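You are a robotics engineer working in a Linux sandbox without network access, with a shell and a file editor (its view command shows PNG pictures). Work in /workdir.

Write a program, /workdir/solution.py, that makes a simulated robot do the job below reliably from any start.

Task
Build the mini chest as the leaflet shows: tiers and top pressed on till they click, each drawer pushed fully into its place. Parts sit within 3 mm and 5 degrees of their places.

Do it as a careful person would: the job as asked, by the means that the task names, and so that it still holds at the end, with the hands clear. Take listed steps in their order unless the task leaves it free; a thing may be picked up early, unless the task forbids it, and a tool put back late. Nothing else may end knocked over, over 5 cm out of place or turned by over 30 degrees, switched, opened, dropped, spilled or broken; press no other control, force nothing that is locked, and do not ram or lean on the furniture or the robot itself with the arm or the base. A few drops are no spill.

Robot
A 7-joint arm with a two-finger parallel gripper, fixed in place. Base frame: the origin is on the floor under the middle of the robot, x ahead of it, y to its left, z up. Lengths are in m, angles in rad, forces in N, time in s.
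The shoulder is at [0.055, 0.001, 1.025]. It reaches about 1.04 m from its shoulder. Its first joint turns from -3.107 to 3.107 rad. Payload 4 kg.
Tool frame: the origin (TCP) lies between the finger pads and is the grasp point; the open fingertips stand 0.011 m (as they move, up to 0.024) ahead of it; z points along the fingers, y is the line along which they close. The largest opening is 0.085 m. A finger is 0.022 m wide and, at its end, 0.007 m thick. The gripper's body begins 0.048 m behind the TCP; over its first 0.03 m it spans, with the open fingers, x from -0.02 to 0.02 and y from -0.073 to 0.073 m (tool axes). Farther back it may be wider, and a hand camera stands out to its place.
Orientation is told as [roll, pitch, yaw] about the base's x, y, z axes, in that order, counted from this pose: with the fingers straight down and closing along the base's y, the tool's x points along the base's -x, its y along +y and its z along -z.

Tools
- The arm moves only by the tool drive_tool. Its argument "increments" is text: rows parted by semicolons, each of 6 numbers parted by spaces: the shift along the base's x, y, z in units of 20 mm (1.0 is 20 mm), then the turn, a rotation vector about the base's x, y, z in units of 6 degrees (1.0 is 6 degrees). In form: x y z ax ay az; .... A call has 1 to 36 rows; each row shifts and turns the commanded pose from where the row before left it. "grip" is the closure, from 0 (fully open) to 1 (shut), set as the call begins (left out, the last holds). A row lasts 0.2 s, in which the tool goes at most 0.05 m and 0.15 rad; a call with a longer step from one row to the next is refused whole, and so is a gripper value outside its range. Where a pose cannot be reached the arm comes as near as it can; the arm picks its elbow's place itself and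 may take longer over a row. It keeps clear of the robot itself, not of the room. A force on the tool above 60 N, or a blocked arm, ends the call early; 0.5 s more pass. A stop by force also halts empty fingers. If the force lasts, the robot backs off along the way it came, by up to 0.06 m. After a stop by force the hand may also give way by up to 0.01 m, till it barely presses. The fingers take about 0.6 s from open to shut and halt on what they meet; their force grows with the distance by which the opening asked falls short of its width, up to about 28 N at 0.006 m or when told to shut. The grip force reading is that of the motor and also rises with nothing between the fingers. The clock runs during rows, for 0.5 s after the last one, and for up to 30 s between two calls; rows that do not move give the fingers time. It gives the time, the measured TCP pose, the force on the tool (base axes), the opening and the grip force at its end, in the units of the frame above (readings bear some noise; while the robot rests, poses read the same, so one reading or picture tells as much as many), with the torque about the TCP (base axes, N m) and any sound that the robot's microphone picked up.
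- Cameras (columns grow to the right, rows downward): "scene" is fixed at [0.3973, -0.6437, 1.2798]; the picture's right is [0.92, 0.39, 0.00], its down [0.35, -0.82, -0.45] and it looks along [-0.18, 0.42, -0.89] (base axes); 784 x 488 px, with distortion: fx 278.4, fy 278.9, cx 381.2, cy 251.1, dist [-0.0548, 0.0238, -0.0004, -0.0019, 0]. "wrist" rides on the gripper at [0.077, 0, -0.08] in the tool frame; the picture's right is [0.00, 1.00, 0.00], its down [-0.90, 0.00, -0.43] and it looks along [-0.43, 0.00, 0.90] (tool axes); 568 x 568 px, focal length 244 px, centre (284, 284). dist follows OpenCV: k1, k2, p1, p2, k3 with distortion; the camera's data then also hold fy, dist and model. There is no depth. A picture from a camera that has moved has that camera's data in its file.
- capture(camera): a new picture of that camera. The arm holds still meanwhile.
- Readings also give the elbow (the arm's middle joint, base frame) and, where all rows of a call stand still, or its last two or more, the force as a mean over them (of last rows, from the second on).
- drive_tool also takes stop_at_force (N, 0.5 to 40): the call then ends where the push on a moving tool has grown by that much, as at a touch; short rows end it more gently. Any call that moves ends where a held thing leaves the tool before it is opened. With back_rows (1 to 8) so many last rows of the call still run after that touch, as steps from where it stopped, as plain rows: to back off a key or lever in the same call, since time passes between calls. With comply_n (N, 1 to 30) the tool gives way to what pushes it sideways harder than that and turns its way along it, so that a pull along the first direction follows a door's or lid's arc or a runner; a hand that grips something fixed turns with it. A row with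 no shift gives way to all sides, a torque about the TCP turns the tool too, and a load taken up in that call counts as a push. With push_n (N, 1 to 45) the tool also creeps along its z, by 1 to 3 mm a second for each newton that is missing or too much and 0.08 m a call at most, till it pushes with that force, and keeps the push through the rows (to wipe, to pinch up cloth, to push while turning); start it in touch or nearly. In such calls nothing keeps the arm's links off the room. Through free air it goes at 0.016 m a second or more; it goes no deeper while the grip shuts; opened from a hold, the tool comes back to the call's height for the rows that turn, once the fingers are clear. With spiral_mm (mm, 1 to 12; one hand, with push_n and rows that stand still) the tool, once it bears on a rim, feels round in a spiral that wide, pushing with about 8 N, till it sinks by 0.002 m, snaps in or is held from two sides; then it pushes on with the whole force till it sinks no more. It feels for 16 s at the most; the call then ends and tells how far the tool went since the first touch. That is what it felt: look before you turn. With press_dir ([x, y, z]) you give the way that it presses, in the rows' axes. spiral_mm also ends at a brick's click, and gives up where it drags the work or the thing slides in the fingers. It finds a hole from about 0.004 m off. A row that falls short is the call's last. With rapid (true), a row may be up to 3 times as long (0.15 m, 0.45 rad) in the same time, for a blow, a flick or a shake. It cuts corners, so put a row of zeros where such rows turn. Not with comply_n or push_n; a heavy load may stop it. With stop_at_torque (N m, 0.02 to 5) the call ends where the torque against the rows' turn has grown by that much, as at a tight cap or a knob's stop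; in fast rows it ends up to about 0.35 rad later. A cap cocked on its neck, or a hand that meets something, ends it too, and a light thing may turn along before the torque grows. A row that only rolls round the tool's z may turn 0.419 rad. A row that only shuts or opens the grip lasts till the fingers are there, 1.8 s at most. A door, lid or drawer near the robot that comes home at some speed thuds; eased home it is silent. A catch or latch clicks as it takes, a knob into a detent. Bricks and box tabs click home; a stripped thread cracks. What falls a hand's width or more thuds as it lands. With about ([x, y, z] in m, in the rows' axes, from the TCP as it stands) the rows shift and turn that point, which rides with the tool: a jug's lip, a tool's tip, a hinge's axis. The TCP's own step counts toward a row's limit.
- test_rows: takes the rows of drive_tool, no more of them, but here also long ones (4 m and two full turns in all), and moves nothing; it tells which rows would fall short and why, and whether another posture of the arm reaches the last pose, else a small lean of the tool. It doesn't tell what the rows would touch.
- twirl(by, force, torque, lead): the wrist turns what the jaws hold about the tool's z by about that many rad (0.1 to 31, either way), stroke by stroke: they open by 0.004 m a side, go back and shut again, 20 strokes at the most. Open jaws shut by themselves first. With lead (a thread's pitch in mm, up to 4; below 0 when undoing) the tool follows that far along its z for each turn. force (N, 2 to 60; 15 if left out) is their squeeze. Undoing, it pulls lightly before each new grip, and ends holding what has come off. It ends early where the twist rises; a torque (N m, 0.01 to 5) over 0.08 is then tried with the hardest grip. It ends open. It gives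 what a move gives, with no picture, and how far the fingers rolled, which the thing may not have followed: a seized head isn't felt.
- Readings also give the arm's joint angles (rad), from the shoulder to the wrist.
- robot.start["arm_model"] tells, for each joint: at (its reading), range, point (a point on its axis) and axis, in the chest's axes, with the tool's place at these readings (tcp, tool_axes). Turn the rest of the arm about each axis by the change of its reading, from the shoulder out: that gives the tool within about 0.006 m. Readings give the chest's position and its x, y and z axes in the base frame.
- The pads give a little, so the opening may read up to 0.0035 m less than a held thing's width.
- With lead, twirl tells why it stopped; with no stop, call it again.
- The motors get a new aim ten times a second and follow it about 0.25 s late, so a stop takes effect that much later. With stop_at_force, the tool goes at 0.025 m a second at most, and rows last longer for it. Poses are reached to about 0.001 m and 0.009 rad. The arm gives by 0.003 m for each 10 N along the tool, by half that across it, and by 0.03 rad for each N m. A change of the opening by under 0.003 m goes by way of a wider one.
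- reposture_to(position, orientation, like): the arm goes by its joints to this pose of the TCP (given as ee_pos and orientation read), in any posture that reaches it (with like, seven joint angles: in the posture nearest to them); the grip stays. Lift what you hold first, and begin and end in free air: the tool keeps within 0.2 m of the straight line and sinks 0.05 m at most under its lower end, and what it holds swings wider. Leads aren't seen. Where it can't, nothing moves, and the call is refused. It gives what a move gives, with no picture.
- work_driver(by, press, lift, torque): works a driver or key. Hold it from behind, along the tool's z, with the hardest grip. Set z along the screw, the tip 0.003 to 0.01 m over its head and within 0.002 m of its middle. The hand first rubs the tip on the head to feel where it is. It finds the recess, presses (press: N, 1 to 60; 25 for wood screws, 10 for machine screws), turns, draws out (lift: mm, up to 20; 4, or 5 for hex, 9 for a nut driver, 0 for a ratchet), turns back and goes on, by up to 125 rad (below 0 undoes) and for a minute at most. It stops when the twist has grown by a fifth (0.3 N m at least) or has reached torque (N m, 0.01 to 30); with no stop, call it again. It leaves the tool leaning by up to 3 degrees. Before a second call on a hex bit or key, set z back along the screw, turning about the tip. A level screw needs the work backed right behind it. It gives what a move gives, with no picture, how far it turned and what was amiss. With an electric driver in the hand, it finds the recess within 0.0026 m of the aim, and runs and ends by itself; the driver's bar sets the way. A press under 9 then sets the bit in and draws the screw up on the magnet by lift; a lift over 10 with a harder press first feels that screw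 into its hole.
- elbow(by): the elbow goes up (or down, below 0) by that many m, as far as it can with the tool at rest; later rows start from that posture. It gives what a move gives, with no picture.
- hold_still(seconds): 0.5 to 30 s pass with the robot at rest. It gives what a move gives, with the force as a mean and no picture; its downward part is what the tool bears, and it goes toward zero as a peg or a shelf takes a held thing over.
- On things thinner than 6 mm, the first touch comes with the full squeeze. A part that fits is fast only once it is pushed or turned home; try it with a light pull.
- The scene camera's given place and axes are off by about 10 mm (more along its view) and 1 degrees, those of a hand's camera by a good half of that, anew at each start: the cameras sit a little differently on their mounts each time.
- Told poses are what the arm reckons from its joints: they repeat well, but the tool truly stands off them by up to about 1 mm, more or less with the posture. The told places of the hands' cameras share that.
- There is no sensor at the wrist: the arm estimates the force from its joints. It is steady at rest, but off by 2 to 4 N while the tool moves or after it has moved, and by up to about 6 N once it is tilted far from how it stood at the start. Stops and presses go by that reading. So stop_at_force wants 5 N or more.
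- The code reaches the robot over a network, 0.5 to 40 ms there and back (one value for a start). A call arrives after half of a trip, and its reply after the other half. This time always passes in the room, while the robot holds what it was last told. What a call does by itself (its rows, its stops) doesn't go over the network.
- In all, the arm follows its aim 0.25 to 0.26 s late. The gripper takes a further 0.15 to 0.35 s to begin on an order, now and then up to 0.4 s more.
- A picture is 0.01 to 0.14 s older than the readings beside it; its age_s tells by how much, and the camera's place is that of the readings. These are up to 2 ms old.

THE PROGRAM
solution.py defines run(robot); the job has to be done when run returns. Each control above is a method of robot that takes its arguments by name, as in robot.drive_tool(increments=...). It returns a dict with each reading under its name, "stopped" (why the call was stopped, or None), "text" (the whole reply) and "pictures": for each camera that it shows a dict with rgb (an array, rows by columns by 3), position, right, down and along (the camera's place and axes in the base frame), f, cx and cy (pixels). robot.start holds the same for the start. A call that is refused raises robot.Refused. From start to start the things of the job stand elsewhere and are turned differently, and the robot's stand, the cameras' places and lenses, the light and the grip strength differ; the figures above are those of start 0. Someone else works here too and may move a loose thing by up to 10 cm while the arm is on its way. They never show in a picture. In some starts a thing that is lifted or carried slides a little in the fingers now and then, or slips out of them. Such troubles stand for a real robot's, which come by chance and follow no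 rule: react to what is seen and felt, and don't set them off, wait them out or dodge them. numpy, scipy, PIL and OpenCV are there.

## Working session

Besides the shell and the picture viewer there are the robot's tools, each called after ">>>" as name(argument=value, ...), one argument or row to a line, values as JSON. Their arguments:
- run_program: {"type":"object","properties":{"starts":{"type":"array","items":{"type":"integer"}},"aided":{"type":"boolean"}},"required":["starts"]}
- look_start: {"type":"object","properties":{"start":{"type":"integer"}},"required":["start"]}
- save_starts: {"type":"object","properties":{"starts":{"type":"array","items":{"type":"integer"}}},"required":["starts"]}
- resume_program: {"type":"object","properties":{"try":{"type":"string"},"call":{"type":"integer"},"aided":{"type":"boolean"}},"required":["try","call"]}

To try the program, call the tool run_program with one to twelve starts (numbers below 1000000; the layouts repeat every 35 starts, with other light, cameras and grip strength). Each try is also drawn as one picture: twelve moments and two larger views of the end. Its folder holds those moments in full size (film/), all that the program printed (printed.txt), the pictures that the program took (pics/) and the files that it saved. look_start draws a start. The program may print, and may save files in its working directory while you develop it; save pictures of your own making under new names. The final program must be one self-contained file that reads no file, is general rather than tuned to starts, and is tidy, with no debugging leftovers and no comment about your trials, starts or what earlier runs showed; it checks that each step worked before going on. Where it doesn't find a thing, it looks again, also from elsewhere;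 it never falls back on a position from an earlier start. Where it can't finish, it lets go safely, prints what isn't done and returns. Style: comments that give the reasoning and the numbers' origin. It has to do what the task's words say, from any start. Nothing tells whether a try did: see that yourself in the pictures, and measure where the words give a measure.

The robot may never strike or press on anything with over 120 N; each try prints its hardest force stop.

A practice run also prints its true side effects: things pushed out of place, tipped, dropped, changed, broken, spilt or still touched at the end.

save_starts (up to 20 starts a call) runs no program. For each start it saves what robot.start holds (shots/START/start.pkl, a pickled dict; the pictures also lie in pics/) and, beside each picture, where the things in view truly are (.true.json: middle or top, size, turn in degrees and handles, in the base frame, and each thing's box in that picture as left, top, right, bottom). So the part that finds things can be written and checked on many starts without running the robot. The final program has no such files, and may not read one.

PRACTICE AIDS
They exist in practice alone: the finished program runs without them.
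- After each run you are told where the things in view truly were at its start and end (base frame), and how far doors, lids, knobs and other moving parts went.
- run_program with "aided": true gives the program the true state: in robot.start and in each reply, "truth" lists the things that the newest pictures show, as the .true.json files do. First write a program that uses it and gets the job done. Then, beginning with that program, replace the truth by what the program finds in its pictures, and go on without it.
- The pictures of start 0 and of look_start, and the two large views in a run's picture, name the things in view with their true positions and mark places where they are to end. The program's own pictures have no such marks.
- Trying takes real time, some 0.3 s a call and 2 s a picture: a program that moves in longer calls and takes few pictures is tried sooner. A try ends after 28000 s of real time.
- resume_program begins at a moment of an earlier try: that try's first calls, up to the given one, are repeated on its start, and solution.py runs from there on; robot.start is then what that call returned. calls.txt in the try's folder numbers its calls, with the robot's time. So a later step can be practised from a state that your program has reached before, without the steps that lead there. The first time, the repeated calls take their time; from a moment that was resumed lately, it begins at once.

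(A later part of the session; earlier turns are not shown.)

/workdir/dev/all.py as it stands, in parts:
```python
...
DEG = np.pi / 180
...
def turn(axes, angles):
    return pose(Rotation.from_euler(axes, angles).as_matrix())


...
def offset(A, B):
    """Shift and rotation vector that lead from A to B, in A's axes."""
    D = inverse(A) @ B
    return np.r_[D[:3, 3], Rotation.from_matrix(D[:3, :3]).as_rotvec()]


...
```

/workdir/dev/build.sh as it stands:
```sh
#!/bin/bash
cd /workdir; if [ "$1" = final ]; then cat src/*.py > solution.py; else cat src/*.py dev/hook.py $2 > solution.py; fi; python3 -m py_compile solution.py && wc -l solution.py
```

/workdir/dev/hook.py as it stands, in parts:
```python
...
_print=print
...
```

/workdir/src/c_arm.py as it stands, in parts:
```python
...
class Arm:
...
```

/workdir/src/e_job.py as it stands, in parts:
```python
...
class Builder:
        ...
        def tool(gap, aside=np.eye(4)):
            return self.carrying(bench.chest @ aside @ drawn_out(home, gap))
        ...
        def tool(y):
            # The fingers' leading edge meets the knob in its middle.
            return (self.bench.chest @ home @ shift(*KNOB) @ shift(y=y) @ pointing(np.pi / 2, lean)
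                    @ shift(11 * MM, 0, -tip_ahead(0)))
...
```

>>> run_program(
  starts=[1,2,3,4,5,6],
)

```text
start 1: the program ran to its end; ended at 452 s after 292 calls; force stops 0; side effects: none; picture: runs/014_start1/film.png
truly, at the start (base frame, m): little yellow drawer middle [0.259, -0.747, 0.744], turned -5.0 degrees; little white drawer middle [0.427, -0.183, 0.744], turned -28.0 degrees; little orange drawer middle [0.629, -0.12, 0.744], turned -45.0 degrees; little yellow drawer middle [0.544, -0.067, 0.744], turned -138.0 degrees; little white drawer middle [0.163, -0.677, 0.741], turned -56.0 degrees; little orange drawer middle [0.359, -0.502, 0.744], turned 139.0 degrees; purple drawer tier middle [0.087, -0.547, 0.752], turned -7.0 degrees; teal drawer tier middle [0.727, -0.227, 0.752], turned 95.0 degrees; pink drawer tier middle [0.332, -0.307, 0.752], turned 104.0 degrees; trinket top middle [0.58, -0.304, 0.738], turned -45.0 degrees; blue project board middle [0.414, -0.364, 0.729], turned -135.0 degrees; drawer plinth middle [0.456, -0.406, 0.739], turned -135.0 degrees; mini chest leaflet middle [0.612, -0.577, 0.853], turned -131.0 degrees
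truly, at the end (base frame, m): little yellow drawer middle [0.431, -0.423, 0.801], turned -135.0 degrees; little white drawer middle [0.43, -0.424, 0.761], turned -135.0 degrees; little orange drawer middle [0.474, -0.38, 0.801], turned -135.0 degrees; little yellow drawer middle [0.473, -0.381, 0.761], turned -135.0 degrees; little white drawer middle [0.473, -0.381, 0.842], turned -135.0 degrees; little orange drawer middle [0.431, -0.423, 0.842], turned -135.0 degrees; purple drawer tier middle [0.457, -0.407, 0.766], turned -135.0 degrees; teal drawer tier middle [0.457, -0.407, 0.806], turned -135.0 degrees; pink drawer tier middle [0.457, -0.407, 0.846], turned -135.0 degrees; trinket top middle [0.457, -0.407, 0.872], turned 45.0 degrees; blue project board middle [0.414, -0.364, 0.729], turned -135.0 degrees; drawer plinth middle [0.457, -0.407, 0.739], turned -135.0 degrees; mini chest leaflet middle [0.612, -0.577, 0.853], turned -131.0 degrees
yellow drawer out 0.3
white drawer out 0.4
orange drawer out -0.1
yellow drawer out -0.3
white drawer out -1.1
orange drawer out 0.6
The chest is built.

start 2: the program ran to its end; ended at 507 s after 592 calls; force stops 0; side effects: none; picture: runs/014_start2/film.png
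truly, at the start (base frame, m): little yellow drawer middle [0.285, -0.821, 0.74], turned 20.0 degrees; little white drawer middle [0.507, -0.227, 0.744], turned -146.0 degrees; little orange drawer middle [0.679, -0.202, 0.744], turned -24.0 degrees; little yellow drawer middle [0.608, -0.077, 0.743], turned 137.0 degrees; little white drawer middle [0.254, -0.64, 0.744], turned 123.0 degrees; little orange drawer middle [0.425, -0.621, 0.744], turned 145.0 degrees; purple drawer tier middle [0.279, -0.474, 0.752], turned -32.0 degrees; teal drawer tier middle [0.766, -0.281, 0.752], turned -135.0 degrees; pink drawer tier middle [0.423, -0.324, 0.752], turned -157.0 degrees; trinket top middle [0.651, -0.375, 0.738], turned -45.0 degrees; blue project board middle [0.484, -0.435, 0.729], turned -135.0 degrees; drawer plinth middle [0.527, -0.477, 0.739], turned -135.0 degrees
truly, at the end (base frame, m): little yellow drawer middle [0.285, -0.821, 0.74], turned 20.0 degrees; little white drawer middle [0.507, -0.227, 0.744], turned -146.0 degrees; little orange drawer middle [0.679, -0.212, 0.744], turned -15.0 degrees; little yellow drawer middle [0.543, -0.452, 0.761], turned -135.0 degrees; little white drawer middle [0.501, -0.494, 0.761], turned -135.0 degrees; little orange drawer middle [0.425, -0.621, 0.744], turned 145.0 degrees; purple drawer tier middle [0.527, -0.478, 0.766], turned -135.0 degrees; teal drawer tier middle [0.528, -0.478, 0.806], turned -135.0 degrees; pink drawer tier middle [0.528, -0.478, 0.846], turned -135.0 degrees; trinket top middle [0.528, -0.478, 0.872], turned 45.0 degrees; blue project board middle [0.484, -0.435, 0.729], turned -135.0 degrees; drawer plinth middle [0.527, -0.478, 0.739], turned -135.0 degrees; mini chest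 leaflet middle [0.678, -0.634, 0.853], turned -136.0 degrees
left drawer of row 1: the fingers met something on the way to the yellow drawer
left drawer of row 1: the yellow drawer lies otherwise than it seemed
yellow drawer out 0.8
white drawer out 0.3
left drawer of row 2: the orange drawer cannot be taken so that it can be built in
left drawer of row 2: the orange drawer cannot be taken so that it can be built in
left drawer of row 2: the orange drawer cannot be taken so that it can be built in
left drawer of row 2: the orange drawer cannot be taken so that it can be built in
EXC RuntimeError('too many troubles')

start 3: the program ran to its end; ended at 538 s after 328 calls; force stops 0; side effects: none; picture: runs/014_start3/film.png
truly, at the start (base frame, m): little yellow drawer middle [0.267, -0.746, 0.743], turned 174.0 degrees; little white drawer middle [0.381, -0.259, 0.744], turned -114.0 degrees; little orange drawer middle [0.61, -0.221, 0.744], turned -27.0 degrees; little yellow drawer middle [0.537, -0.066, 0.744], turned -37.0 degrees; little white drawer middle [0.015, -0.612, 0.741], turned 126.0 degrees; little orange drawer middle [0.179, -0.691, 0.744], turned 134.0 degrees; purple drawer tier middle [0.207, -0.472, 0.752], turned -135.0 degrees; teal drawer tier middle [0.733, -0.316, 0.749], turned -156.0 degrees; pink drawer tier middle [0.29, -0.602, 0.752], turned -42.0 degrees; trinket top middle [0.545, -0.339, 0.738], turned -45.0 degrees; drawer plinth middle [0.421, -0.442, 0.739], turned -135.0 degrees; blue project board middle [0.378, -0.399, 0.729], turned -135.0 degrees; mini chest leaflet middle [0.577, -0.616, 0.853], turned -132.0 degrees
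truly, at the end (base frame, m): little yellow drawer middle [0.395, -0.459, 0.801], turned -135.0 degrees; little white drawer middle [0.438, -0.416, 0.842], turned -135.0 degrees; little orange drawer middle [0.438, -0.416, 0.801], turned -135.0 degrees; little yellow drawer middle [0.438, -0.416, 0.761], turned -135.0 degrees; little white drawer middle [0.395, -0.459, 0.761], turned -135.0 degrees; little orange drawer middle [0.396, -0.458, 0.842], turned -135.0 degrees; purple drawer tier middle [0.422, -0.442, 0.766], turned -135.0 degrees; teal drawer tier middle [0.422, -0.442, 0.806], turned -135.0 degrees; pink drawer tier middle [0.422, -0.442, 0.846], turned -135.0 degrees; trinket top middle [0.422, -0.442, 0.872], turned 45.0 degrees; blue project board middle [0.379, -0.399, 0.729], turned -135.0 degrees; drawer plinth middle [0.422, -0.442, 0.739], turned -135.0 degrees; mini chest leaflet middle [0.577, -0.616, 0.853], turned -132.0 degrees
purple tier: the purple tier slipped out of the fingers
purple tier: the purple tier lies otherwise than it seemed
yellow drawer out 0.2
white drawer out 0.3
orange drawer out -0.4
right drawer of row 2: the yellow drawer slipped out of the fingers
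yellow drawer out 0.0
left drawer of row 3: the white drawer slipped out of the fingers
left drawer of row 3: the white drawer slipped out of the fingers
white drawer out -0.6
orange drawer out 1.0
The chest is built.

start 4: the program ran to its end; ended at 506 s after 318 calls; force stops 0; side effects: none; picture: runs/014_start4/film.png
truly, at the start (base frame, m): little yellow drawer middle [0.211, -0.741, 0.744], turned 70.0 degrees; little white drawer middle [0.362, -0.323, 0.744], turned 112.0 degrees; little orange drawer middle [0.629, -0.191, 0.744], turned -45.0 degrees; little yellow drawer middle [0.587, -0.097, 0.744], turned -126.0 degrees; little white drawer middle [0.148, -0.52, 0.744], turned -58.0 degrees; little orange drawer middle [0.097, -0.622, 0.744], turned 57.0 degrees; purple drawer tier middle [0.292, -0.444, 0.752], turned -66.0 degrees; teal drawer tier middle [0.743, -0.332, 0.752], turned 124.0 degrees; pink drawer tier middle [0.345, -0.609, 0.752], turned -135.0 degrees; trinket top middle [0.58, -0.375, 0.738], turned -45.0 degrees; blue project board middle [0.414, -0.435, 0.729], turned -135.0 degrees; drawer plinth middle [0.456, -0.477, 0.739], turned -135.0 degrees
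truly, at the end (base frame, m): little yellow drawer middle [0.43, -0.494, 0.801], turned -135.0 degrees; little white drawer middle [0.474, -0.451, 0.842], turned -135.0 degrees; little orange drawer middle [0.473, -0.452, 0.801], turned -135.0 degrees; little yellow drawer middle [0.473, -0.451, 0.761], turned -135.0 degrees; little white drawer middle [0.431, -0.494, 0.761], turned -135.0 degrees; little orange drawer middle [0.43, -0.494, 0.842], turned -135.0 degrees; purple drawer tier middle [0.457, -0.478, 0.766], turned -135.0 degrees; teal drawer tier middle [0.457, -0.478, 0.806], turned -135.0 degrees; pink drawer tier middle [0.457, -0.478, 0.846], turned -135.0 degrees; trinket top middle [0.457, -0.478, 0.872], turned 45.0 degrees; blue project board middle [0.414, -0.435, 0.729], turned -135.0 degrees; drawer plinth middle [0.457, -0.478, 0.739], turned -135.0 degrees; mini chest leaflet middle [0.615, -0.632, 0.853], turned -137.0 degrees
yellow drawer out -0.2
white drawer out 0.3
orange drawer out -0.1
right drawer of row 2: the yellow drawer slipped out of the fingers
right drawer of row 2: the yellow drawer is not where it was
right drawer of row 2: the yellow drawer is not where it was
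yellow drawer out -0.3
white drawer out -1.1
orange drawer out 1.5
The chest is built.

start 5: the program ran to its end; ended at 558 s after 653 calls; force stops 0; side effects: none; picture: runs/014_start5/film.png
truly, at the start (base frame, m): little yellow drawer middle [0.18, -0.712, 0.744], turned 47.0 degrees; little white drawer middle [0.434, -0.124, 0.744], turned -21.0 degrees; little orange drawer middle [0.558, -0.084, 0.744], turned 48.0 degrees; little yellow drawer middle [0.288, -0.287, 0.744], turned 63.0 degrees; little white drawer middle [0.043, -0.466, 0.744], turned -145.0 degrees; little orange drawer middle [0.015, -0.587, 0.742], turned -133.0 degrees; purple drawer tier middle [0.188, -0.407, 0.752], turned 62.0 degrees; teal drawer tier middle [0.598, -0.212, 0.752], turned 41.0 degrees; pink drawer tier middle [0.232, -0.59, 0.752], turned 122.0 degrees; trinket top middle [0.509, -0.304, 0.738], turned -45.0 degrees
truly, at the end (base frame, m): little yellow drawer middle [0.18, -0.712, 0.744], turned 47.0 degrees; little white drawer middle [0.433, -0.122, 0.744], turned -15.0 degrees; little orange drawer middle [0.559, -0.084, 0.744], turned 48.0 degrees; little yellow drawer middle [0.403, -0.38, 0.761], turned -135.0 degrees; little white drawer middle [0.043, -0.466, 0.744], turned -145.0 degrees; little orange drawer middle [0.015, -0.587, 0.742], turned -133.0 degrees; purple drawer tier middle [0.386, -0.407, 0.766], turned -135.0 degrees; teal drawer tier middle [0.387, -0.407, 0.806], turned -135.0 degrees; pink drawer tier middle [0.387, -0.407, 0.846], turned -135.0 degrees; trinket top middle [0.387, -0.407, 0.872], turned 45.0 degrees; blue project board middle [0.343, -0.364, 0.729], turned -135.0 degrees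; drawer plinth middle [0.386, -0.407, 0.739], turned -135.0 degrees; mini chest leaflet middle [0.554, -0.544, 0.853], turned -134.0 degrees
top: the white top slipped out of the fingers
yellow drawer out 0.1
right drawer of row 1: the white drawer cannot be taken so that it can be built in
right drawer of row 1: the white drawer cannot be taken so that it can be built in
right drawer of row 1: the white drawer cannot be taken so that it can be built in
right drawer of row 1: the white drawer cannot be taken so that it can be built in
right drawer of row 1: the white drawer cannot be taken so that it can be built in
EXC RuntimeError('too many troubles')

start 6: the program ran to its end; ended at 505 s after 298 calls; force stops 0; side effects: none; picture: runs/014_start6/film.png
truly, at the start (base frame, m): little yellow drawer middle [0.643, -0.567, 0.735], turned 84.0 degrees; little white drawer middle [0.485, -0.056, 0.744], turned -91.0 degrees; little orange drawer middle [0.53, 0.21, 0.744], turned 0.0 degrees; little yellow drawer middle [0.472, 0.047, 0.744], turned -73.0 degrees; little white drawer middle [0.431, -0.459, 0.744], turned 138.0 degrees; little orange drawer middle [0.758, -0.452, 0.735], turned -162.0 degrees; purple drawer tier middle [0.464, -0.29, 0.752], turned -102.0 degrees; teal drawer tier middle [0.663, 0.21, 0.752], turned 169.0 degrees; pink drawer tier middle [0.612, -0.282, 0.752], turned 93.0 degrees; trinket top middle [0.482, -0.147, 0.738], turned -179.0 degrees; drawer plinth middle [0.61, -0.115, 0.739], turned -90.0 degrees; blue project board middle [0.55, -0.115, 0.729], turned -90.0 degrees; mini chest leaflet middle [0.833, -0.107, 0.853], turned -89.0 degrees
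truly, at the end (base frame, m): little yellow drawer middle [0.604, -0.145, 0.802], turned -90.0 degrees; little white drawer middle [0.604, -0.145, 0.761], turned -89.0 degrees; little orange drawer middle [0.604, -0.084, 0.802], turned -89.0 degrees; little yellow drawer middle [0.603, -0.085, 0.761], turned -89.0 degrees; little white drawer middle [0.604, -0.084, 0.843], turned -89.0 degrees; little orange drawer middle [0.604, -0.145, 0.843], turned -89.0 degrees; purple drawer tier middle [0.611, -0.114, 0.766], turned -90.0 degrees; teal drawer tier middle [0.611, -0.114, 0.807], turned -90.0 degrees; pink drawer tier middle [0.611, -0.114, 0.847], turned -89.0 degrees; trinket top middle [0.611, -0.114, 0.873], turned 91.0 degrees; blue project board middle [0.55, -0.115, 0.729], turned -90.0 degrees; drawer plinth middle [0.611, -0.114, 0.739], turned -90.0 degrees; mini chest leaflet middle [0.833, -0.107, 0.853], turned -89.0 degrees
yellow drawer out 0.1
white drawer out 0.8
orange drawer out 0.1
yellow drawer out -0.1
white drawer out -0.4
orange drawer out -0.0
The chest is built.
```

View /workdir/runs/014_start6/film.png

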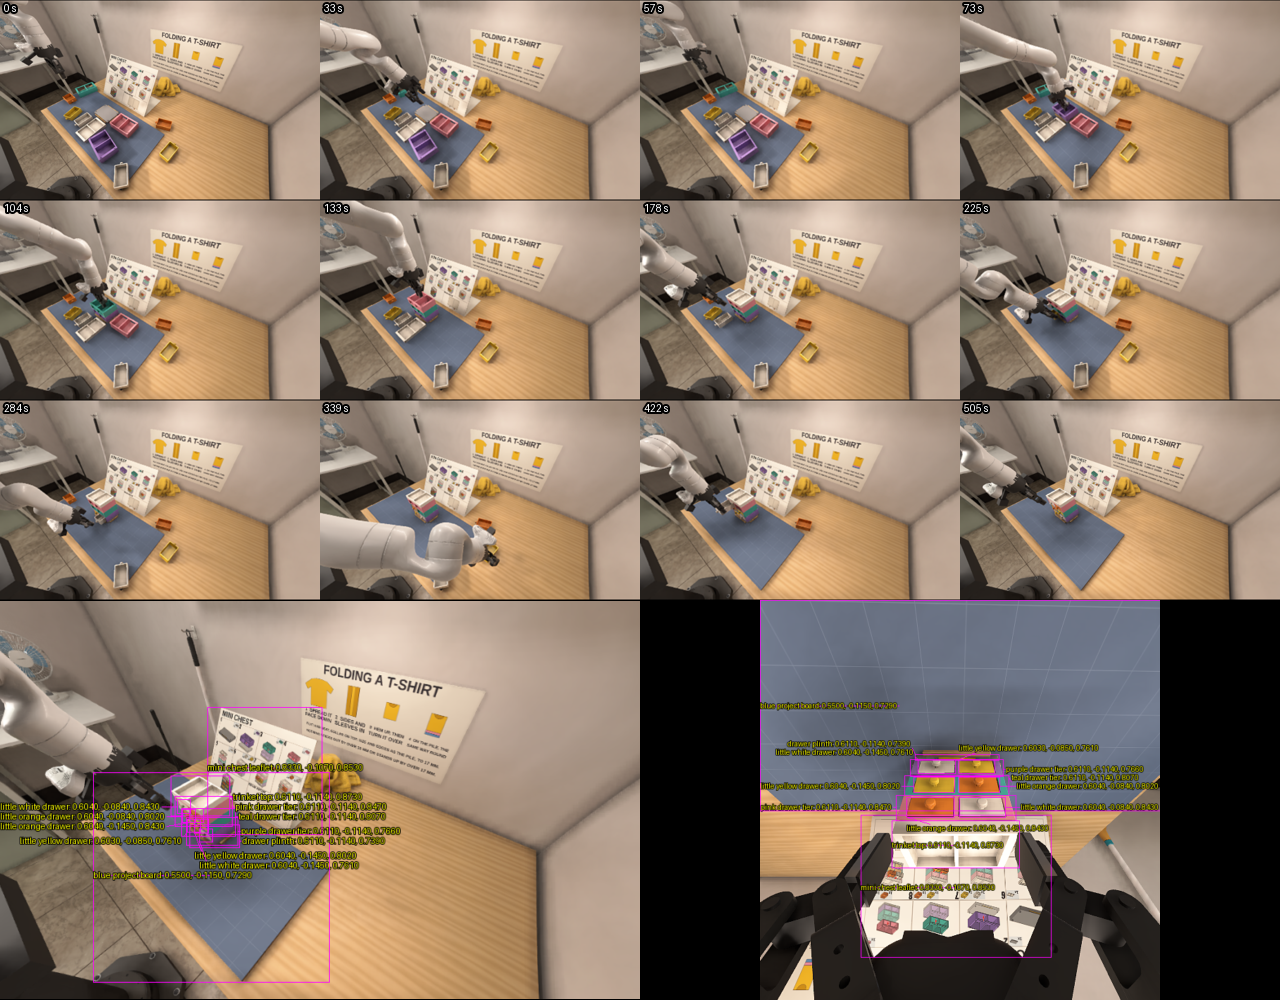

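```bash
cd /workdir; grep -h END runs/014*/log.txt; for s in 1 2 3 4 5 6; do echo == $s; grep -n -E "POP|SNAP|THUD|CLICK|CRACK" runs/014_start$s/log.txt | sed -E 's/^([0-9]+): *([0-9.]+) .*(elb [0-9.]+) (.*)$/\1 \2 \4/' | cut -c1-70; done; ls runs/014_start6
```

```text
 452.0 END cpu 28 wall 750
 507.2 END cpu 43 wall 1023
 537.7 END cpu 31 wall 846
 505.8 END cpu 34 wall 843
 558.0 END cpu 56 wall 1224
 505.3 END cpu 32 wall 887
== 1
106 69.5 SNAP stopped in row 6: it sank and bears again, or is held fr
127 98.0 SNAP stopped in row 6: it sank and bears again, or is held fr
148 123.7 SNAP, POP stopped in row 6: it sank and bears again, or is h
170 150.6 SNAP, POP stopped in row 6: it sank and bears again, or is h
171 152.7 SNAP  2.5s
172 155.2 POP  5.4s
173 156.5 SNAP  3.3s
278 264.9 SNAP  6.2s
== 2
122 71.4 SNAP stopped in row 6: it sank and bears again, or is held fr
145 96.8 SNAP stopped in row 6: it sank and bears again, or is held fr
166 127.9 SNAP, POP stopped in row 6: it sank and bears again, or is h
191 155.2 SNAP stopped in row 6: it sank and bears again, or is held f
193 159.5 POP  7.7s
194 160.8 SNAP  4.3s
== 3
118 70.6 SNAP stopped in row 6: it sank and bears again, or is held fr
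139 94.3 SNAP stopped in row 6: it sank and bears again, or is held fr
161 119.0 SNAP, POP stopped in row 6: it sank and bears again, or is h
186 152.3 SNAP stopped in row 6: it sank and bears again, or is held f
188 156.3 POP  6.7s
189 157.6 SNAP  3.0s
318 314.4 SNAP  5.8s
== 4
129 74.8 SNAP stopped in row 6: it sank and bears again, or is held fr
170 123.5 SNAP stopped in row 6: it sank and bears again, or is held f
191 149.4 SNAP stopped in row 6: it sank and bears again, or is held f
211 173.2 SNAP stopped in row 6: it sank and bears again, or is held f
213 177.4 POP  5.7s
296 265.5 SNAP  2.6s
== 5
88 55.9 SNAP stopped in row 6: it sank and bears again, or is held fro
111 83.9 SNAP stopped in row 6: it sank and bears again, or is held fr
132 116.9 SNAP, POP stopped in row 6: it sank and bears again, or is h
198 185.8 SNAP stopped in row 6: it sank and bears again, or is held f
200 190.0 POP  9.4s
201 191.3 SNAP  4.8s
== 6
132 75.8 SNAP stopped in row 6: it sank and bears again, or is held fr
153 103.5 SNAP stopped in row 6: it sank and bears again, or is held f
173 130.6 SNAP stopped in row 6: it sank and bears again, or is held f
194 167.9 SNAP, POP, POP  43.0s
195 170.0 SNAP  4.6s
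196 172.5 POP  7.3s
197 173.8 SNAP  4.1s
calls.txt
film
film.png
log.txt
pics
printed.txt
solution.py
views.pkl
```

```bash
cd /workdir; f(){ sed -n $2p runs/014_start$1/log.txt | cut -c1-220 | sed 's/press_dir.: .0, 0, -1.//; s/q7.*elb [0-9.]*//' ; echo; }; f 1 143,175; f 1 272,282; f 6 188,200; f 4 206,216; f 4 290,298
```

```text
 118.2 view 14
 118.2     held q 0.65 vis 0.67 (0.1 -0.5 -0.2 | -0.1 -0.1 -0.1) in chest (0.5 0.1 111.8 | -0.5 -0.2 -0.4)
 118.2     chest q 0.42 vis 0.64 (-0.3 0.4 -1.4 | 0.1 -0.0 -0.1)
 119.3   move 1 {'step': 0.01} at [  0.3   2.3 144.2] err [-0.2  0.3  0.6] F [ 0.1 -1.  -1.4] gap 0.0048    1.7s
 120.2   move 1 {'step': 0.01} at [  0.7   1.3 139. ] err [ 0.3 -0.7 -0.1] F [ 0.7 -0.1 -0.9] gap 0.0048    2.2s
 123.7   move 1 {'push_n': 25, 'spiral_mm': 3, ', 'rest': 5} at [ -0.2   2.3 132.7] err [-0.8  0.6 -6.3] F [ 0.6 -0.7 -0.6] gap 0.0048  SNAP, POP stopped in row 6: it sank and bea
 125.4   move 1 {'opening': 0.018, 'rest': 3} at [ -0.1   2.8 132.4] err [ 0.1  0.6 -0.3] F [ 0.7 -0.3 -0.8] gap 0.018    2.7s
 127.9   move 1 {'push_n': 25, ', 'rest': 9} at [  0.    3.5 122.6] err [ 0.2  1.  -9.9] F [ 1.8 -7.2 26.3] gap 0.0184    7.0s
 129.2   move 1 {'step': 0.01} at [  0.    3.3 126.9] err [  0.   -0.3 -15.7] F [ 0.3 -1.  -0.9] gap 0.018    4.1s
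 130.3   move 1 {} at [ -0.2   3.1 172. ] err [-0.3 -0.1  0.1] F [ 0.7 -0.1 -1. ] gap 0.018    1.0s
 130.3 STEP top cpu 15 wall 212
 130.3   test True 0.2s
 130.3   test True 0.2s
 130.3 TAKE white top (-160.1 13.8 0.3 | 0.1 0.0 -90.0) grip w 5 lean 0 final True
 135.7   move 17 {'opening': 0.085, 'rest': 2} at [-158.4   13.5   86.1] err [-0.3 -0.3  0.4] F [ 1.1  0.1 -1.1] gap 0.0853    3.9s
 135.7 view 15
 135.7     meas white top q 0.87 vis 0.98 fill 0.96 (-159.9 14.2 0.6 | 0.0 0.0 -90.0) 
 137.2   move 1 {'opening': 0.018, 'rest': 3} at [-158.3   14.    71.2] err [-0.3 -0.2  0.2] F [ 1.1  0.3 -1.5] gap 0.018    1.1s
 139.5   move 1 {'stop_at_force': 9} at [-158.1   13.9   30.4] err [-0.1 -0.3 -0.6] F [ 0.1 -0.6 -0.6] gap 0.018    1.9s
 141.2   move 1 {'opening': 0, 'rest': 3} at [-158.    13.8   31.2] err [ 0.  -0.2  0.5] F [ 0.6 -0.6 -2.3] gap 0.0048    3.4s
 141.2   test True 0.6s
 146.2   move 17 {'opening': None, 'rest': 2} at [  1.1   2.3 182.5] err [0.3 0.7 0.4] F [ 0.5 -0.8 -0.6] gap 0.0048    8.1s
 146.2 view 16
 146.2     held q 0.77 vis 0.60 (0.1 0.3 -0.5 | -0.0 -0.2 -0.1) in chest (0.7 1.0 152.1 | -0.0 0.0 -0.2)
 146.2     chest q 0.37 vis 0.72 (-0.0 0.3 -3.3 | -0.2 -0.0 0.1)
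 147.4   move 1 {'step': 0.01} at [  1.    1.6 176.5] err [0.6 0.3 0.1] F [ 0.6 -0.1 -0.8] gap 0.0048    1.8s
 148.3   move 1 {'step': 0.01} at [  0.6   1.7 171.5] err [ 0.2  0.4 -0.4] F [ 1.1  0.8 -0.7] gap 0.0048    1.5s
 150.6   move 1 {'push_n': 25, 'spiral_mm': 3, ', 'rest': 5} at [  0.2   1.4 165.9] err [-0.3 -0.1 -5.8] F [ 1.7 -1.   0.5] gap 0.0048  SNAP, POP stopped in row 6: it sank and bear
 152.7   move 1 {'opening': 0.018, 'rest': 3} at [  0.1   2.9 165.6] err [-0.1  1.5 -0.3] F [ 0.9  0.8 -0.8] gap 0.018  SNAP  2.5s
 155.2   move 1 {'push_n': 25, ', 'rest': 9} at [ -0.7   3.3 162.6] err [-0.8  1.1 -3.1] F [ 1.1 -5.1 25.4] gap 0.0188  POP  5.4s
 156.5   move 1 {'step': 0.01} at [ -0.2   2.2 166.3] err [  0.5  -1.1 -16.3] F [-1.  -0.1 -1.5] gap 0.018  SNAP  3.3s
 157.6   move 1 {} at [ -0.2   2.3 211.6] err [-0.1  0.1  0.3] F [ 1.7  0.6 -1.7] gap 0.018    0.9s
 157.6 STEP look at the chest cpu 16 wall 256

 259.5   move 1 {'step': 0.01} at [ -30.6 -119.2   87.5] err [-0.5  0.5 -0. ] F [ 0.4 -0.9 -1.9] gap 0.054    2.2s
 260.4   move 1 {'step': 0.01} at [ -29.9 -116.3   87.6] err [0.3 0.5 0.1] F [ 0.4 -1.9 -1.5] gap 0.054    1.4s
 262.1   move 1 {'stop_at_force': 6, 'step': 0.002} at [ -30.6 -107.6   88.2] err [-0.5  0.1  0.7] F [-0.4 -1.7 -1.5] gap 0.054    2.4s
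 262.1 view 28
 262.1     held q 0.56 vis 0.71 (-0.1 -0.5 1.3 | 0.6 0.5 0.0) in chest (-30.9 -81.0 59.2 | 0.8 0.4 0.2)
 262.1     chest q 0.32 vis 0.12 (-0.1 0.7 0.6 | -0.8 0.0 0.3)
 264.9   move 1 {'stop_at_force': 9, 'step': 0.005} at [-30.2 -64.   87.1] err [-0.  -0.3 -0.1] F [ 0.5 -2.2 -1.8] gap 0.054  SNAP  6.2s
 266.6   move 1 {'opening': 0.067, 'rest': 3} at [-30.  -63.9  86.7] err [ 0.3 -0.  -0.5] F [ 0.3 -1.  -0.4] gap 0.0668    2.0s
 268.1   move 1 {'step': 0.015} at [ -29.4 -112.2   97.7] err [0.7 0.3 0. ] F [-0.6  0.1 -1.3] gap 0.0668    1.4s
 270.2   move 1 {'opening': 0, 'rest': 3} at [ -29.4 -112.9   97.5] err [ 0.3 -0.5 -0.2] F [ 0.7 -0.1 -1.3] gap 0.0    2.1s
 272.7   move 1 {'stop_at_force': 9, 'step': 0.005} at [-30.7 -72.7  97.5] err [-0.7 -0.2  0. ] F [ 0.4 -1.4 -1.2] gap 0.0    5.0s

 148.7   move 17 {'opening': None, 'rest': 2} at [  0.6   2.4 182.5] err [-0.2  0.3  0.2] F [-0.2 -0.4  0.9] gap 0.0049    7.0s
 148.7 view 17
 148.7     held q 0.87 vis 0.59 (-0.2 0.5 -0.1 | 0.6 -0.0 0.0) in chest (0.3 0.3 152.2 | 0.3 -0.1 -0.2)
 148.7     chest q 0.53 vis 0.74 (0.5 0.7 -1.4 | 0.2 -0.0 0.4)
 149.9   move 1 {'step': 0.01} at [ -0.2   2.  174.7] err [-0.7 -0.  -0.4] F [ 1.5 -1.5 -0.2] gap 0.0049    1.6s
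 150.8   move 1 {'step': 0.01} at [  0.5   1.8 171.3] err [-0.  -0.2  0.7] F [ 0.1 -0.1  1.3] gap 0.0049    2.5s
 167.9   move 1 {'push_n': 25, 'spiral_mm': 3, ', 'rest': 5} at [  0.6   1.9 165.6] err [ 0.1 -0.  -5.4] F [-2.8  0.5  7.1] gap 0.0052  SNAP, POP, POP  43.0s
 170.0   move 1 {'opening': 0.018, 'rest': 3} at [  0.7   2.  165.8] err [0.1 0.1 0.2] F [-0.   0.1  0.4] gap 0.018  SNAP  4.6s
 172.5   move 1 {'push_n': 25, ', 'rest': 9} at [  1.2   2.8 161.5] err [ 0.5  0.9 -4.2] F [ 0.4 -5.8 24.2] gap 0.0187  POP  7.3s
 173.8   move 1 {'step': 0.01} at [  0.8   2.3 166.7] err [ -0.4  -0.5 -14.8] F [ 2.1  0.8 -0.6] gap 0.018  SNAP  4.1s
 174.9   move 1 {} at [  0.4   1.5 211.7] err [-0.4 -0.8 -0. ] F [ 0.7  0.6 -0.1] gap 0.018    1.1s
 174.9 STEP look at the chest cpu 20 wall 314
 174.9   test True 0.2s

 168.4 view 19
 168.4     held q 0.79 vis 0.58 (0.1 0.4 0.7 | 0.1 -0.1 -0.1) in chest (0.3 0.7 152.6 | 0.1 -0.1 0.0)
 168.4     chest q 0.39 vis 0.73 (0.1 0.9 -2.4 | 0.1 -0.0 -0.0)
 169.7   move 1 {'step': 0.01} at [ -0.2   2.2 175.9] err [-0.1  0.3 -0.5] F [ 2.1 -1.3  0.7] gap 0.0049    1.5s
 170.6   move 1 {'step': 0.01} at [ -0.    2.1 172. ] err [0.1 0.2 0.1] F [ 2.  -1.1  1.7] gap 0.0049    1.3s
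 173.2   move 1 {'push_n': 25, 'spiral_mm': 3, ', 'rest': 5} at [  0.2   2.3 164.8] err [ 0.3  0.3 -7.2] F [-0.4 -2.2  3.7] gap 0.0049  SNAP stopped in row 6: it sank and bears ag
 174.9   move 1 {'opening': 0.018, 'rest': 3} at [  0.2   2.3 164.7] err [ 0.   0.  -0.1] F [-0.4 -1.1  1.9] gap 0.0179    1.9s
 177.4   move 1 {'push_n': 25, ', 'rest': 9} at [ -0.5   2.7 162.1] err [-0.6  0.4 -2.6] F [ 1.1 -5.8 25.5] gap 0.0182  POP  5.7s
 178.7   move 1 {'step': 0.01} at [ -0.1   2.6 166.7] err [  0.4  -0.1 -15.4] F [ 0.6 -0.4  0.4] gap 0.0179    3.5s
 179.8   move 1 {} at [ -0.2   2.5 211.7] err [-0.1 -0.1  0. ] F [2.1 0.5 2.1] gap 0.0179    1.1s
 179.8 STEP look at the chest cpu 20 wall 299

 260.9 view 28
 260.9     held q 0.73 vis 0.75 (0.0 -0.0 0.9 | 0.3 0.0 -0.0) in chest (30.4 -102.5 18.2 | 0.5 0.2 -0.1)
 260.9     chest q 0.46 vis 0.07 (-0.0 0.6 0.9 | -0.2 0.0 -0.1)
 262.0   move 1 {'step': 0.01} at [  30.2 -128.9   46.1] err [ 0.4 -0.  -0.5] F [ 1.7 -1.3 -0.5] gap 0.054    1.7s
 262.9   move 1 {'step': 0.01} at [  29.8 -125.8   46.6] err [-0.1  0.1  0. ] F [ 0.8 -1.1  0.9] gap 0.054    1.3s
 263.8   move 1 {'step': 0.01} at [  29.6 -123.1   46.6] err [-0.3 -0.2  0. ] F [ 1.1 -0.   1.9] gap 0.054    2.1s
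 265.5   move 1 {'stop_at_force': 6, 'step': 0.002} at [  30.  -113.8   46.3] err [ 0.   0.1 -0.2] F [ 3.1 -1.6  1.2] gap 0.054  SNAP  2.6s
 265.5 view 29
 265.5     held q 0.60 vis 0.74 (0.1 -0.3 1.0 | 0.3 -0.1 -0.1) in chest (30.5 -81.7 17.7 | -0.2 -0.1 -0.3)
```

```bash
cd /workdir; grep -n -E "push_n" runs/014_start4/calls.txt | cut -c1-200; grep -E "^ *(10[0-9]|11[0-9])[ :.]" runs/014_start4/calls.txt | cut -c1-140; grep CAL runs/014_start*/log.txt; cat dev/x1.py
```

```text
100 170.6 s drive_tool
101 173.2 s drive_tool
102 174.9 s drive_tool
103 177.4 s drive_tool
104 178.7 s drive_tool
105 179.8 s drive_tool
106 179.8 s test_rows
107 182.4 s drive_tool
108 182.4 s capture
109 183.4 s test_rows
110 188.6 s drive_tool
111 188.6 s capture
112 190.0 s drive_tool
113 192.3 s drive_tool
114 194.1 s drive_tool
115 194.1 s test_rows
116 196.8 s drive_tool
117 196.8 s capture
118 197.8 s drive_tool
119 199.1 s drive_tool
runs/014_start1/log.txt:  24.1 CAL (456.4 -406.8 726.9 | 0.0 0.0 -135.0) (5.5 2.0 3.5 | -0.2 0.3 -0.0)
runs/014_start2/log.txt:  24.2 CAL (527.2 -477.4 728.2 | 0.0 0.0 -134.8) (-1.0 -1.3 -9.2 | -0.0 -0.1 0.3)
runs/014_start3/log.txt:  23.9 CAL (421.4 -441.6 727.7 | 0.0 0.0 -134.8) (0.6 0.9 -3.8 | -0.0 0.7 -0.1)
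runs/014_start4/log.txt:  25.2 CAL (456.1 -477.4 727.6 | 0.0 0.0 -135.0) (1.9 4.6 -13.9 | -0.1 -0.0 -0.0)
runs/014_start5/log.txt:  24.6 CAL (386.5 -406.1 729.7 | 0.0 0.0 -134.9) (-1.9 1.0 -3.1 | -0.2 0.2 -0.1)
runs/014_start6/log.txt:  25.8 CAL (610.3 -115.6 728.3 | 0.0 0.0 -90.1) (4.2 2.0 -4.2 | 0.5 0.2 0.1)
def run(robot):
    b=_B[0]=Builder(robot); _M0[0]=b.arm.mount
    b.calibrate(); J=b.bench.jig
    A=J@shift(-.03,-.125,.13)@pointing(np.pi/2,15*DEG)
    b.travel(A); b.arm.move(A,rest=2)
    aim=np.zeros(3); start=b.arm.tool; f=open('x.txt','w')
    def st(tag,d,n=1,rest=1,**k):
        nonlocal aim
        d=np.array(d,float); aim=aim+d; w=J[:3,:3]@d/20/n
        r=robot.drive_tool(increments=';'.join(['%.5f %.5f %.5f 0 0 0'%tuple(w)]*n+['0 0 0 0 0 0']*rest),**k); b.arm.reading=r
        m=J[:3,:3].T@(b.arm.tool[:3,3]-start[:3,3])*1000
        _print(tag,np.round(aim,1),np.round(m,1),'err',np.round(m-aim,1),np.round(offset(start,b.arm.tool)[3:]/DEG,2),r['joint angles'],file=f)
    for i in range(3): st('zero',[0,0,0])
    for i in range(10): st('x',[.25,0,0])
    for i in range(10): st('x',[-.25,0,0])
    for i in range(8): st('z',[0,0,.25])
    for i in range(8): st('z',[0,0,-.25])
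    for i in range(12): st('y',[0,1,0])
    for i in range(3): st('y',[0,-12,0]); st('y',[0,12,0])
    for i in range(3): st('yslow',[0,-12,0],6); st('yslow',[0,12,0],6)
    for i in range(2): st('yforce',[0,-12,0],2,stop_at_force=9); st('yforce',[0,12,0],2,stop_at_force=9)
    f.close(); _pk.dump(_V,open('views.pkl','wb'))
```

```bash
cd /workdir; cat > dev/x2.py <<'EOF'
def run(robot):
    arm=Arm(robot); R=turn('z',-135*DEG)[:3,:3]; start=arm.tool; f=open('x.txt','w'); aim=np.zeros(3)
    def st(tag,d,n=1,rest=2,**k):
        nonlocal aim
        d=np.array(d,float); aim=aim+d; w=R@d/20/n
        r=robot.drive_tool(increments=';'.join(['%.5f %.5f %.5f 0 0 0'%tuple(w)]*n+['0 0 0 0 0 0']*rest),**k); arm.reading=r
        m=R.T@(arm.tool[:3,3]-start[:3,3])*1000
        _print(tag,np.round(aim,1),'at',np.round(m,1),'F',np.round(R.T@r['ft_force'],1),'T',np.round(R.T@r['torque'],2),np.round(R.T@start[:3,:3]@offset(start,arm.tool)[3:]/DEG,1),r.get('heard',''),(r['stopped'] or '')[:60],file=f); f.flush()
        return r
    st('zero',[0,0,0])
    for i in range(9): st('down',[0,0,-2])
    for i in range(4): st('front',[0,-1,0])
    for i in range(3): st('up',[0,4/3,6])
    for i in range(6): st('downb',[0,-.7,-3])
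    for i in range(3): st('upb',[0,1.4,6])
    st('zero',[0,0,0])
    f.close()
EOF
dev/build.sh dev dev/x2.py
```

```text
1468 solution.py
```

>>> resume_program(
  try="014_start4",
  call=102,
)

```text
start 4: the program crashed; ended at 175 s after 0 calls; force stops 0; side effects: none; picture: runs/015_start4/film.png
truly, at the start (base frame, m): little yellow drawer middle [0.211, -0.741, 0.744], turned 70.0 degrees; little white drawer middle [0.362, -0.323, 0.744], turned 112.0 degrees; little orange drawer middle [0.629, -0.191, 0.744], turned -45.0 degrees; little yellow drawer middle [0.587, -0.097, 0.744], turned -126.0 degrees; little white drawer middle [0.148, -0.52, 0.744], turned -58.0 degrees; little orange drawer middle [0.097, -0.622, 0.744], turned 57.0 degrees; purple drawer tier middle [0.292, -0.444, 0.752], turned -66.0 degrees; teal drawer tier middle [0.743, -0.332, 0.752], turned 124.0 degrees; pink drawer tier middle [0.345, -0.609, 0.752], turned -135.0 degrees; trinket top middle [0.58, -0.375, 0.738], turned -45.0 degrees; blue project board middle [0.414, -0.435, 0.729], turned -135.0 degrees; drawer plinth middle [0.456, -0.477, 0.739], turned -135.0 degrees
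truly, at the end (base frame, m): little yellow drawer middle [0.211, -0.741, 0.744], turned 70.0 degrees; little white drawer middle [0.362, -0.323, 0.744], turned 112.0 degrees; little orange drawer middle [0.629, -0.191, 0.744], turned -45.0 degrees; little yellow drawer middle [0.587, -0.097, 0.744], turned -126.0 degrees; little white drawer middle [0.148, -0.52, 0.744], turned -58.0 degrees; little orange drawer middle [0.097, -0.622, 0.744], turned 57.0 degrees; purple drawer tier middle [0.457, -0.478, 0.766], turned -135.0 degrees; teal drawer tier middle [0.457, -0.478, 0.806], turned -135.0 degrees; pink drawer tier middle [0.457, -0.478, 0.846], turned -135.0 degrees; trinket top middle [0.457, -0.478, 0.872], turned 45.0 degrees; drawer plinth middle [0.457, -0.478, 0.739], turned -135.0 degrees; blue project board middle [0.414, -0.435, 0.729], turned -135.0 degrees; mini chest leaflet middle [0.615, -0.632, 0.853], turned -137.0 degrees
Traceback (most recent call last):
  File "solution.py", line 1453, in run
    arm=Arm(robot); R=turn('z',-135*DEG)[:3,:3]; start=arm.tool; f=open('x.txt','w'); aim=np.zeros(3)
  File "solution.py", line 642, in __init__
    self.mount = inverse(self.tool) @ camera_pose(robot.start["pictures"]["wrist"])
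                                                  ~~~~~~~~~~~~~~~~~~~~~~~^^^^^^^^^
KeyError: 'wrist'
```

```bash
cd /workdir; cat $(ls -d runs/* | tail -1)/x.txt
```

```text
cat: runs/015_start4/x.txt: No such file or directory
```

```bash
cd /workdir; sed -i 's/    arm=Arm(robot); R=/    robot.start["pictures"]=robot.capture(camera="wrist")["pictures"]; arm=Arm(robot); R=/' dev/x2.py; dev/build.sh dev dev/x2.py
```

```text
1468 solution.py
```

>>> resume_program(
  try="014_start4",
  call=102,
)

```text
start 4: the program ran to its end; ended at 205 s after 28 calls; force stops 0; side effects: none; picture: runs/016_start4/film.png
truly, at the start (base frame, m): little yellow drawer middle [0.211, -0.741, 0.744], turned 70.0 degrees; little white drawer middle [0.362, -0.323, 0.744], turned 112.0 degrees; little orange drawer middle [0.629, -0.191, 0.744], turned -45.0 degrees; little yellow drawer middle [0.587, -0.097, 0.744], turned -126.0 degrees; little white drawer middle [0.148, -0.52, 0.744], turned -58.0 degrees; little orange drawer middle [0.097, -0.622, 0.744], turned 57.0 degrees; purple drawer tier middle [0.292, -0.444, 0.752], turned -66.0 degrees; teal drawer tier middle [0.743, -0.332, 0.752], turned 124.0 degrees; pink drawer tier middle [0.345, -0.609, 0.752], turned -135.0 degrees; trinket top middle [0.58, -0.375, 0.738], turned -45.0 degrees; blue project board middle [0.414, -0.435, 0.729], turned -135.0 degrees; drawer plinth middle [0.456, -0.477, 0.739], turned -135.0 degrees
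truly, at the end (base frame, m): little yellow drawer middle [0.211, -0.741, 0.744], turned 70.0 degrees; little white drawer middle [0.362, -0.323, 0.744], turned 112.0 degrees; little orange drawer middle [0.629, -0.191, 0.744], turned -45.0 degrees; little yellow drawer middle [0.587, -0.097, 0.744], turned -126.0 degrees; little white drawer middle [0.148, -0.52, 0.744], turned -58.0 degrees; little orange drawer middle [0.097, -0.622, 0.744], turned 57.0 degrees; purple drawer tier middle [0.457, -0.477, 0.766], turned -135.0 degrees; teal drawer tier middle [0.457, -0.477, 0.806], turned -135.0 degrees; pink drawer tier middle [0.457, -0.477, 0.846], turned -135.0 degrees; trinket top middle [0.457, -0.477, 0.872], turned 45.0 degrees; drawer plinth middle [0.457, -0.477, 0.739], turned -135.0 degrees; blue project board middle [0.414, -0.435, 0.729], turned -135.0 degrees; mini chest leaflet middle [0.615, -0.632, 0.853], turned -137.0 degrees
```

```bash
cd /workdir; cat $(ls -d runs/* | tail -1)/x.txt
```

```text
zero [0. 0. 0.] at [0.  0.  0.1] F [-0.1 -0.8  2.2] T [ 0.2   0.11 -0.09] [0. 0. 0.]  
down [ 0.  0. -2.] at [ 0.   0.3 -2. ] F [ 1.3 -1.5  2.7] T [ 0.3   0.29 -0.05] [-0.1 -0.  -0. ]  
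down [ 0.  0. -4.] at [ 0.   0.3 -2.1] F [ 1.1 -2.2  4.7] T [ 0.32  0.23 -0.06] [0. 0. 0.]  
down [ 0.  0. -6.] at [ 0.   0.3 -2.2] F [ 1.  -2.5  7.6] T [ 0.21  0.26 -0.06] [0. 0. 0.]  
down [ 0.  0. -8.] at [-0.1  0.4 -2.2] F [ 1.6 -2.7 11.2] T [ 0.1   0.38 -0.09] [ 0.1  0.  -0. ]  
down [  0.   0. -10.] at [-0.1  0.4 -2.3] F [ 1.  -3.3 14.7] T [ 0.04  0.29 -0.04] [ 0.1  0.  -0. ]  
down [  0.   0. -12.] at [-0.1  0.4 -2.4] F [ 0.6 -4.4 18.1] T [ 0.06  0.23 -0.07] [ 0.2 -0.1 -0.1]  
down [  0.   0. -14.] at [-0.1  0.4 -2.4] F [ 1.3 -5.5 20.7] T [ 0.07  0.28 -0.07] [ 0.2 -0.1 -0.1]  
down [  0.   0. -16.] at [-0.3  0.4 -2.5] F [ 1.3 -6.2 22.9] T [ 0.05  0.3  -0.06] [ 0.3 -0.1 -0.1]  
down [  0.   0. -18.] at [-0.2  0.2 -2.8] F [ 1.2 -7.7 26.2] T [ 0.13  0.22 -0.09] [ 0.3 -0.1 -0.1] pop 
front [  0.  -1. -18.] at [ 0.   0.1 -2.7] F [-0.2 -6.6 26. ] T [ 0.15  0.15 -0.08] [ 0.4 -0.1 -0.1]  
front [  0.  -2. -18.] at [-0.2  0.1 -2.7] F [ 0.1 -5.3 25.3] T [ 0.23  0.1  -0.05] [ 0.5 -0.1 -0.1]  
front [  0.  -3. -18.] at [-0.1 -0.1 -2.7] F [ 1.  -3.  24.8] T [ 0.36  0.21 -0.05] [ 0.7 -0.1 -0.1]  
front [  0.  -4. -18.] at [-0.1 -0.1 -2.7] F [ 1.  -2.8 24.8] T [ 0.35  0.23 -0.03] [ 0.7 -0.1 -0.1]  
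up [  0.   -2.7 -12. ] at [-0.1 -0.2 -2.5] F [ 1.1  0.4 15.8] T [ 0.28  0.27 -0.03] [ 0.6 -0.  -0.1]  
up [ 0.  -1.3 -6. ] at [-0.  -0.1 -2.3] F [1.4 0.7 7.3] T [0.13 0.4  0.05] [ 0.3 -0.  -0.1]  
up [ 0. -0.  0.] at [0.1 0.4 0. ] F [ 2.1 -0.2  0.2] T [ 0.13  0.31 -0.05] [0. 0. 0.]  
downb [ 0.  -0.7 -3. ] at [-0.1  0.1 -2.3] F [ 0.6 -0.7  3.6] T [ 0.13  0.11 -0.06] [0. 0. 0.]  
downb [ 0.  -1.4 -6. ] at [-0.  -0.1 -2.4] F [2.  1.  6.8] T [ 0.16  0.42 -0.11] [ 0.2 -0.  -0.1]  
downb [ 0.  -2.1 -9. ] at [-0.1 -0.2 -2.5] F [ 1.9  0.6 10.6] T [ 0.08  0.41 -0.1 ] [ 0.3 -0.  -0.1]  
downb [  0.   -2.8 -12. ] at [-0.1 -0.4 -2.5] F [ 1.1  2.7 15.3] T [-0.05  0.29  0.03] [ 0.6 -0.  -0.1]  
downb [  0.   -3.5 -15. ] at [-0.2 -0.5 -2.6] F [ 1.1  1.8 18.8] T [-0.05  0.25  0.04] [ 0.7 -0.1 -0.1]  
downb [  0.   -4.2 -18. ] at [-0.4 -0.5 -2.9] F [ 0.6  3.3 23. ] T [-0.05  0.21  0.  ] [ 0.9 -0.1 -0.1]  
upb [  0.   -2.8 -12. ] at [-0.1 -0.3 -2.8] F [ 0.7  0.8 15.8] T [ 0.01  0.29 -0.11] [ 0.5 -0.  -0.1]  
upb [ 0.  -1.4 -6. ] at [-0.1 -0.3 -2.6] F [0.4 2.4 7.5] T [ 0.02  0.28 -0.16] [ 0.3 -0.  -0.1]  
upb [ 0. -0.  0.] at [-0.4  0.4 -0.8] F [-0.  -1.3 -0.5] T [ 0.33 -0.01 -0.2 ] [-0.1 -0.  -0. ]  
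zero [ 0. -0.  0.] at [-0.3  0.4 -0.5] F [ 0.3 -1.3 -0.6] T [ 0.29  0.09 -0.18] [0. 0. 0.]  
```

```bash
cd /workdir; python3 - <<'EOF'
s=open('dev/x2.py').read()
s=s[:s.index("    st('zero',[0,0,0])")]+'''    st('zero',[0,0,0])
    for i in range(9): st('downb',[0,-.5,-3])
    for i in range(3): st('upb',[0,1.5,9])
    st('down',[0,-1.6,-10])
    for i in range(7):
        if 'pop' in str(st('back',[0,1,0]).get('heard','')): break
    st('up',-aim)
    st('grip',[0,0,0],rest=4,grip=1)
    for i in range(6): st('lift',[0,0,1])
    for i in range(6): st('lower',[0,0,-2])
    st('zero',-aim)
    f.close()
'''
open('dev/x2.py','w').write(s)
EOF
dev/build.sh dev dev/x2.py
```

```text
1472 solution.py
```

>>> resume_program(
  try="014_start4",
  call=102,
)

```text
start 4: the program ran to its end; ended at 213 s after 34 calls; force stops 0; side effects: mc top is still touched; picture: runs/017_start4/film.png
truly, at the start (base frame, m): little yellow drawer middle [0.211, -0.741, 0.744], turned 70.0 degrees; little white drawer middle [0.362, -0.323, 0.744], turned 112.0 degrees; little orange drawer middle [0.629, -0.191, 0.744], turned -45.0 degrees; little yellow drawer middle [0.587, -0.097, 0.744], turned -126.0 degrees; little white drawer middle [0.148, -0.52, 0.744], turned -58.0 degrees; little orange drawer middle [0.097, -0.622, 0.744], turned 57.0 degrees; purple drawer tier middle [0.292, -0.444, 0.752], turned -66.0 degrees; teal drawer tier middle [0.743, -0.332, 0.752], turned 124.0 degrees; pink drawer tier middle [0.345, -0.609, 0.752], turned -135.0 degrees; trinket top middle [0.58, -0.375, 0.738], turned -45.0 degrees; blue project board middle [0.414, -0.435, 0.729], turned -135.0 degrees; drawer plinth middle [0.456, -0.477, 0.739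], turned -135.0 degrees
truly, at the end (base frame, m): little yellow drawer middle [0.211, -0.741, 0.744], turned 70.0 degrees; little white drawer middle [0.362, -0.323, 0.744], turned 112.0 degrees; little orange drawer middle [0.629, -0.191, 0.744], turned -45.0 degrees; little yellow drawer middle [0.587, -0.097, 0.744], turned -126.0 degrees; little white drawer middle [0.148, -0.52, 0.744], turned -58.0 degrees; little orange drawer middle [0.097, -0.622, 0.744], turned 57.0 degrees; purple drawer tier middle [0.457, -0.478, 0.766], turned -135.0 degrees; teal drawer tier middle [0.457, -0.478, 0.806], turned -135.0 degrees; pink drawer tier middle [0.457, -0.478, 0.846], turned -135.0 degrees; trinket top middle [0.457, -0.478, 0.872], turned 45.0 degrees; drawer plinth middle [0.457, -0.478, 0.739], turned -135.0 degrees; blue project board middle [0.414, -0.435, 0.729], turned -135.0 degrees; mini chest leaflet middle [0.615, -0.632, 0.853], turned -137.0 degrees
```

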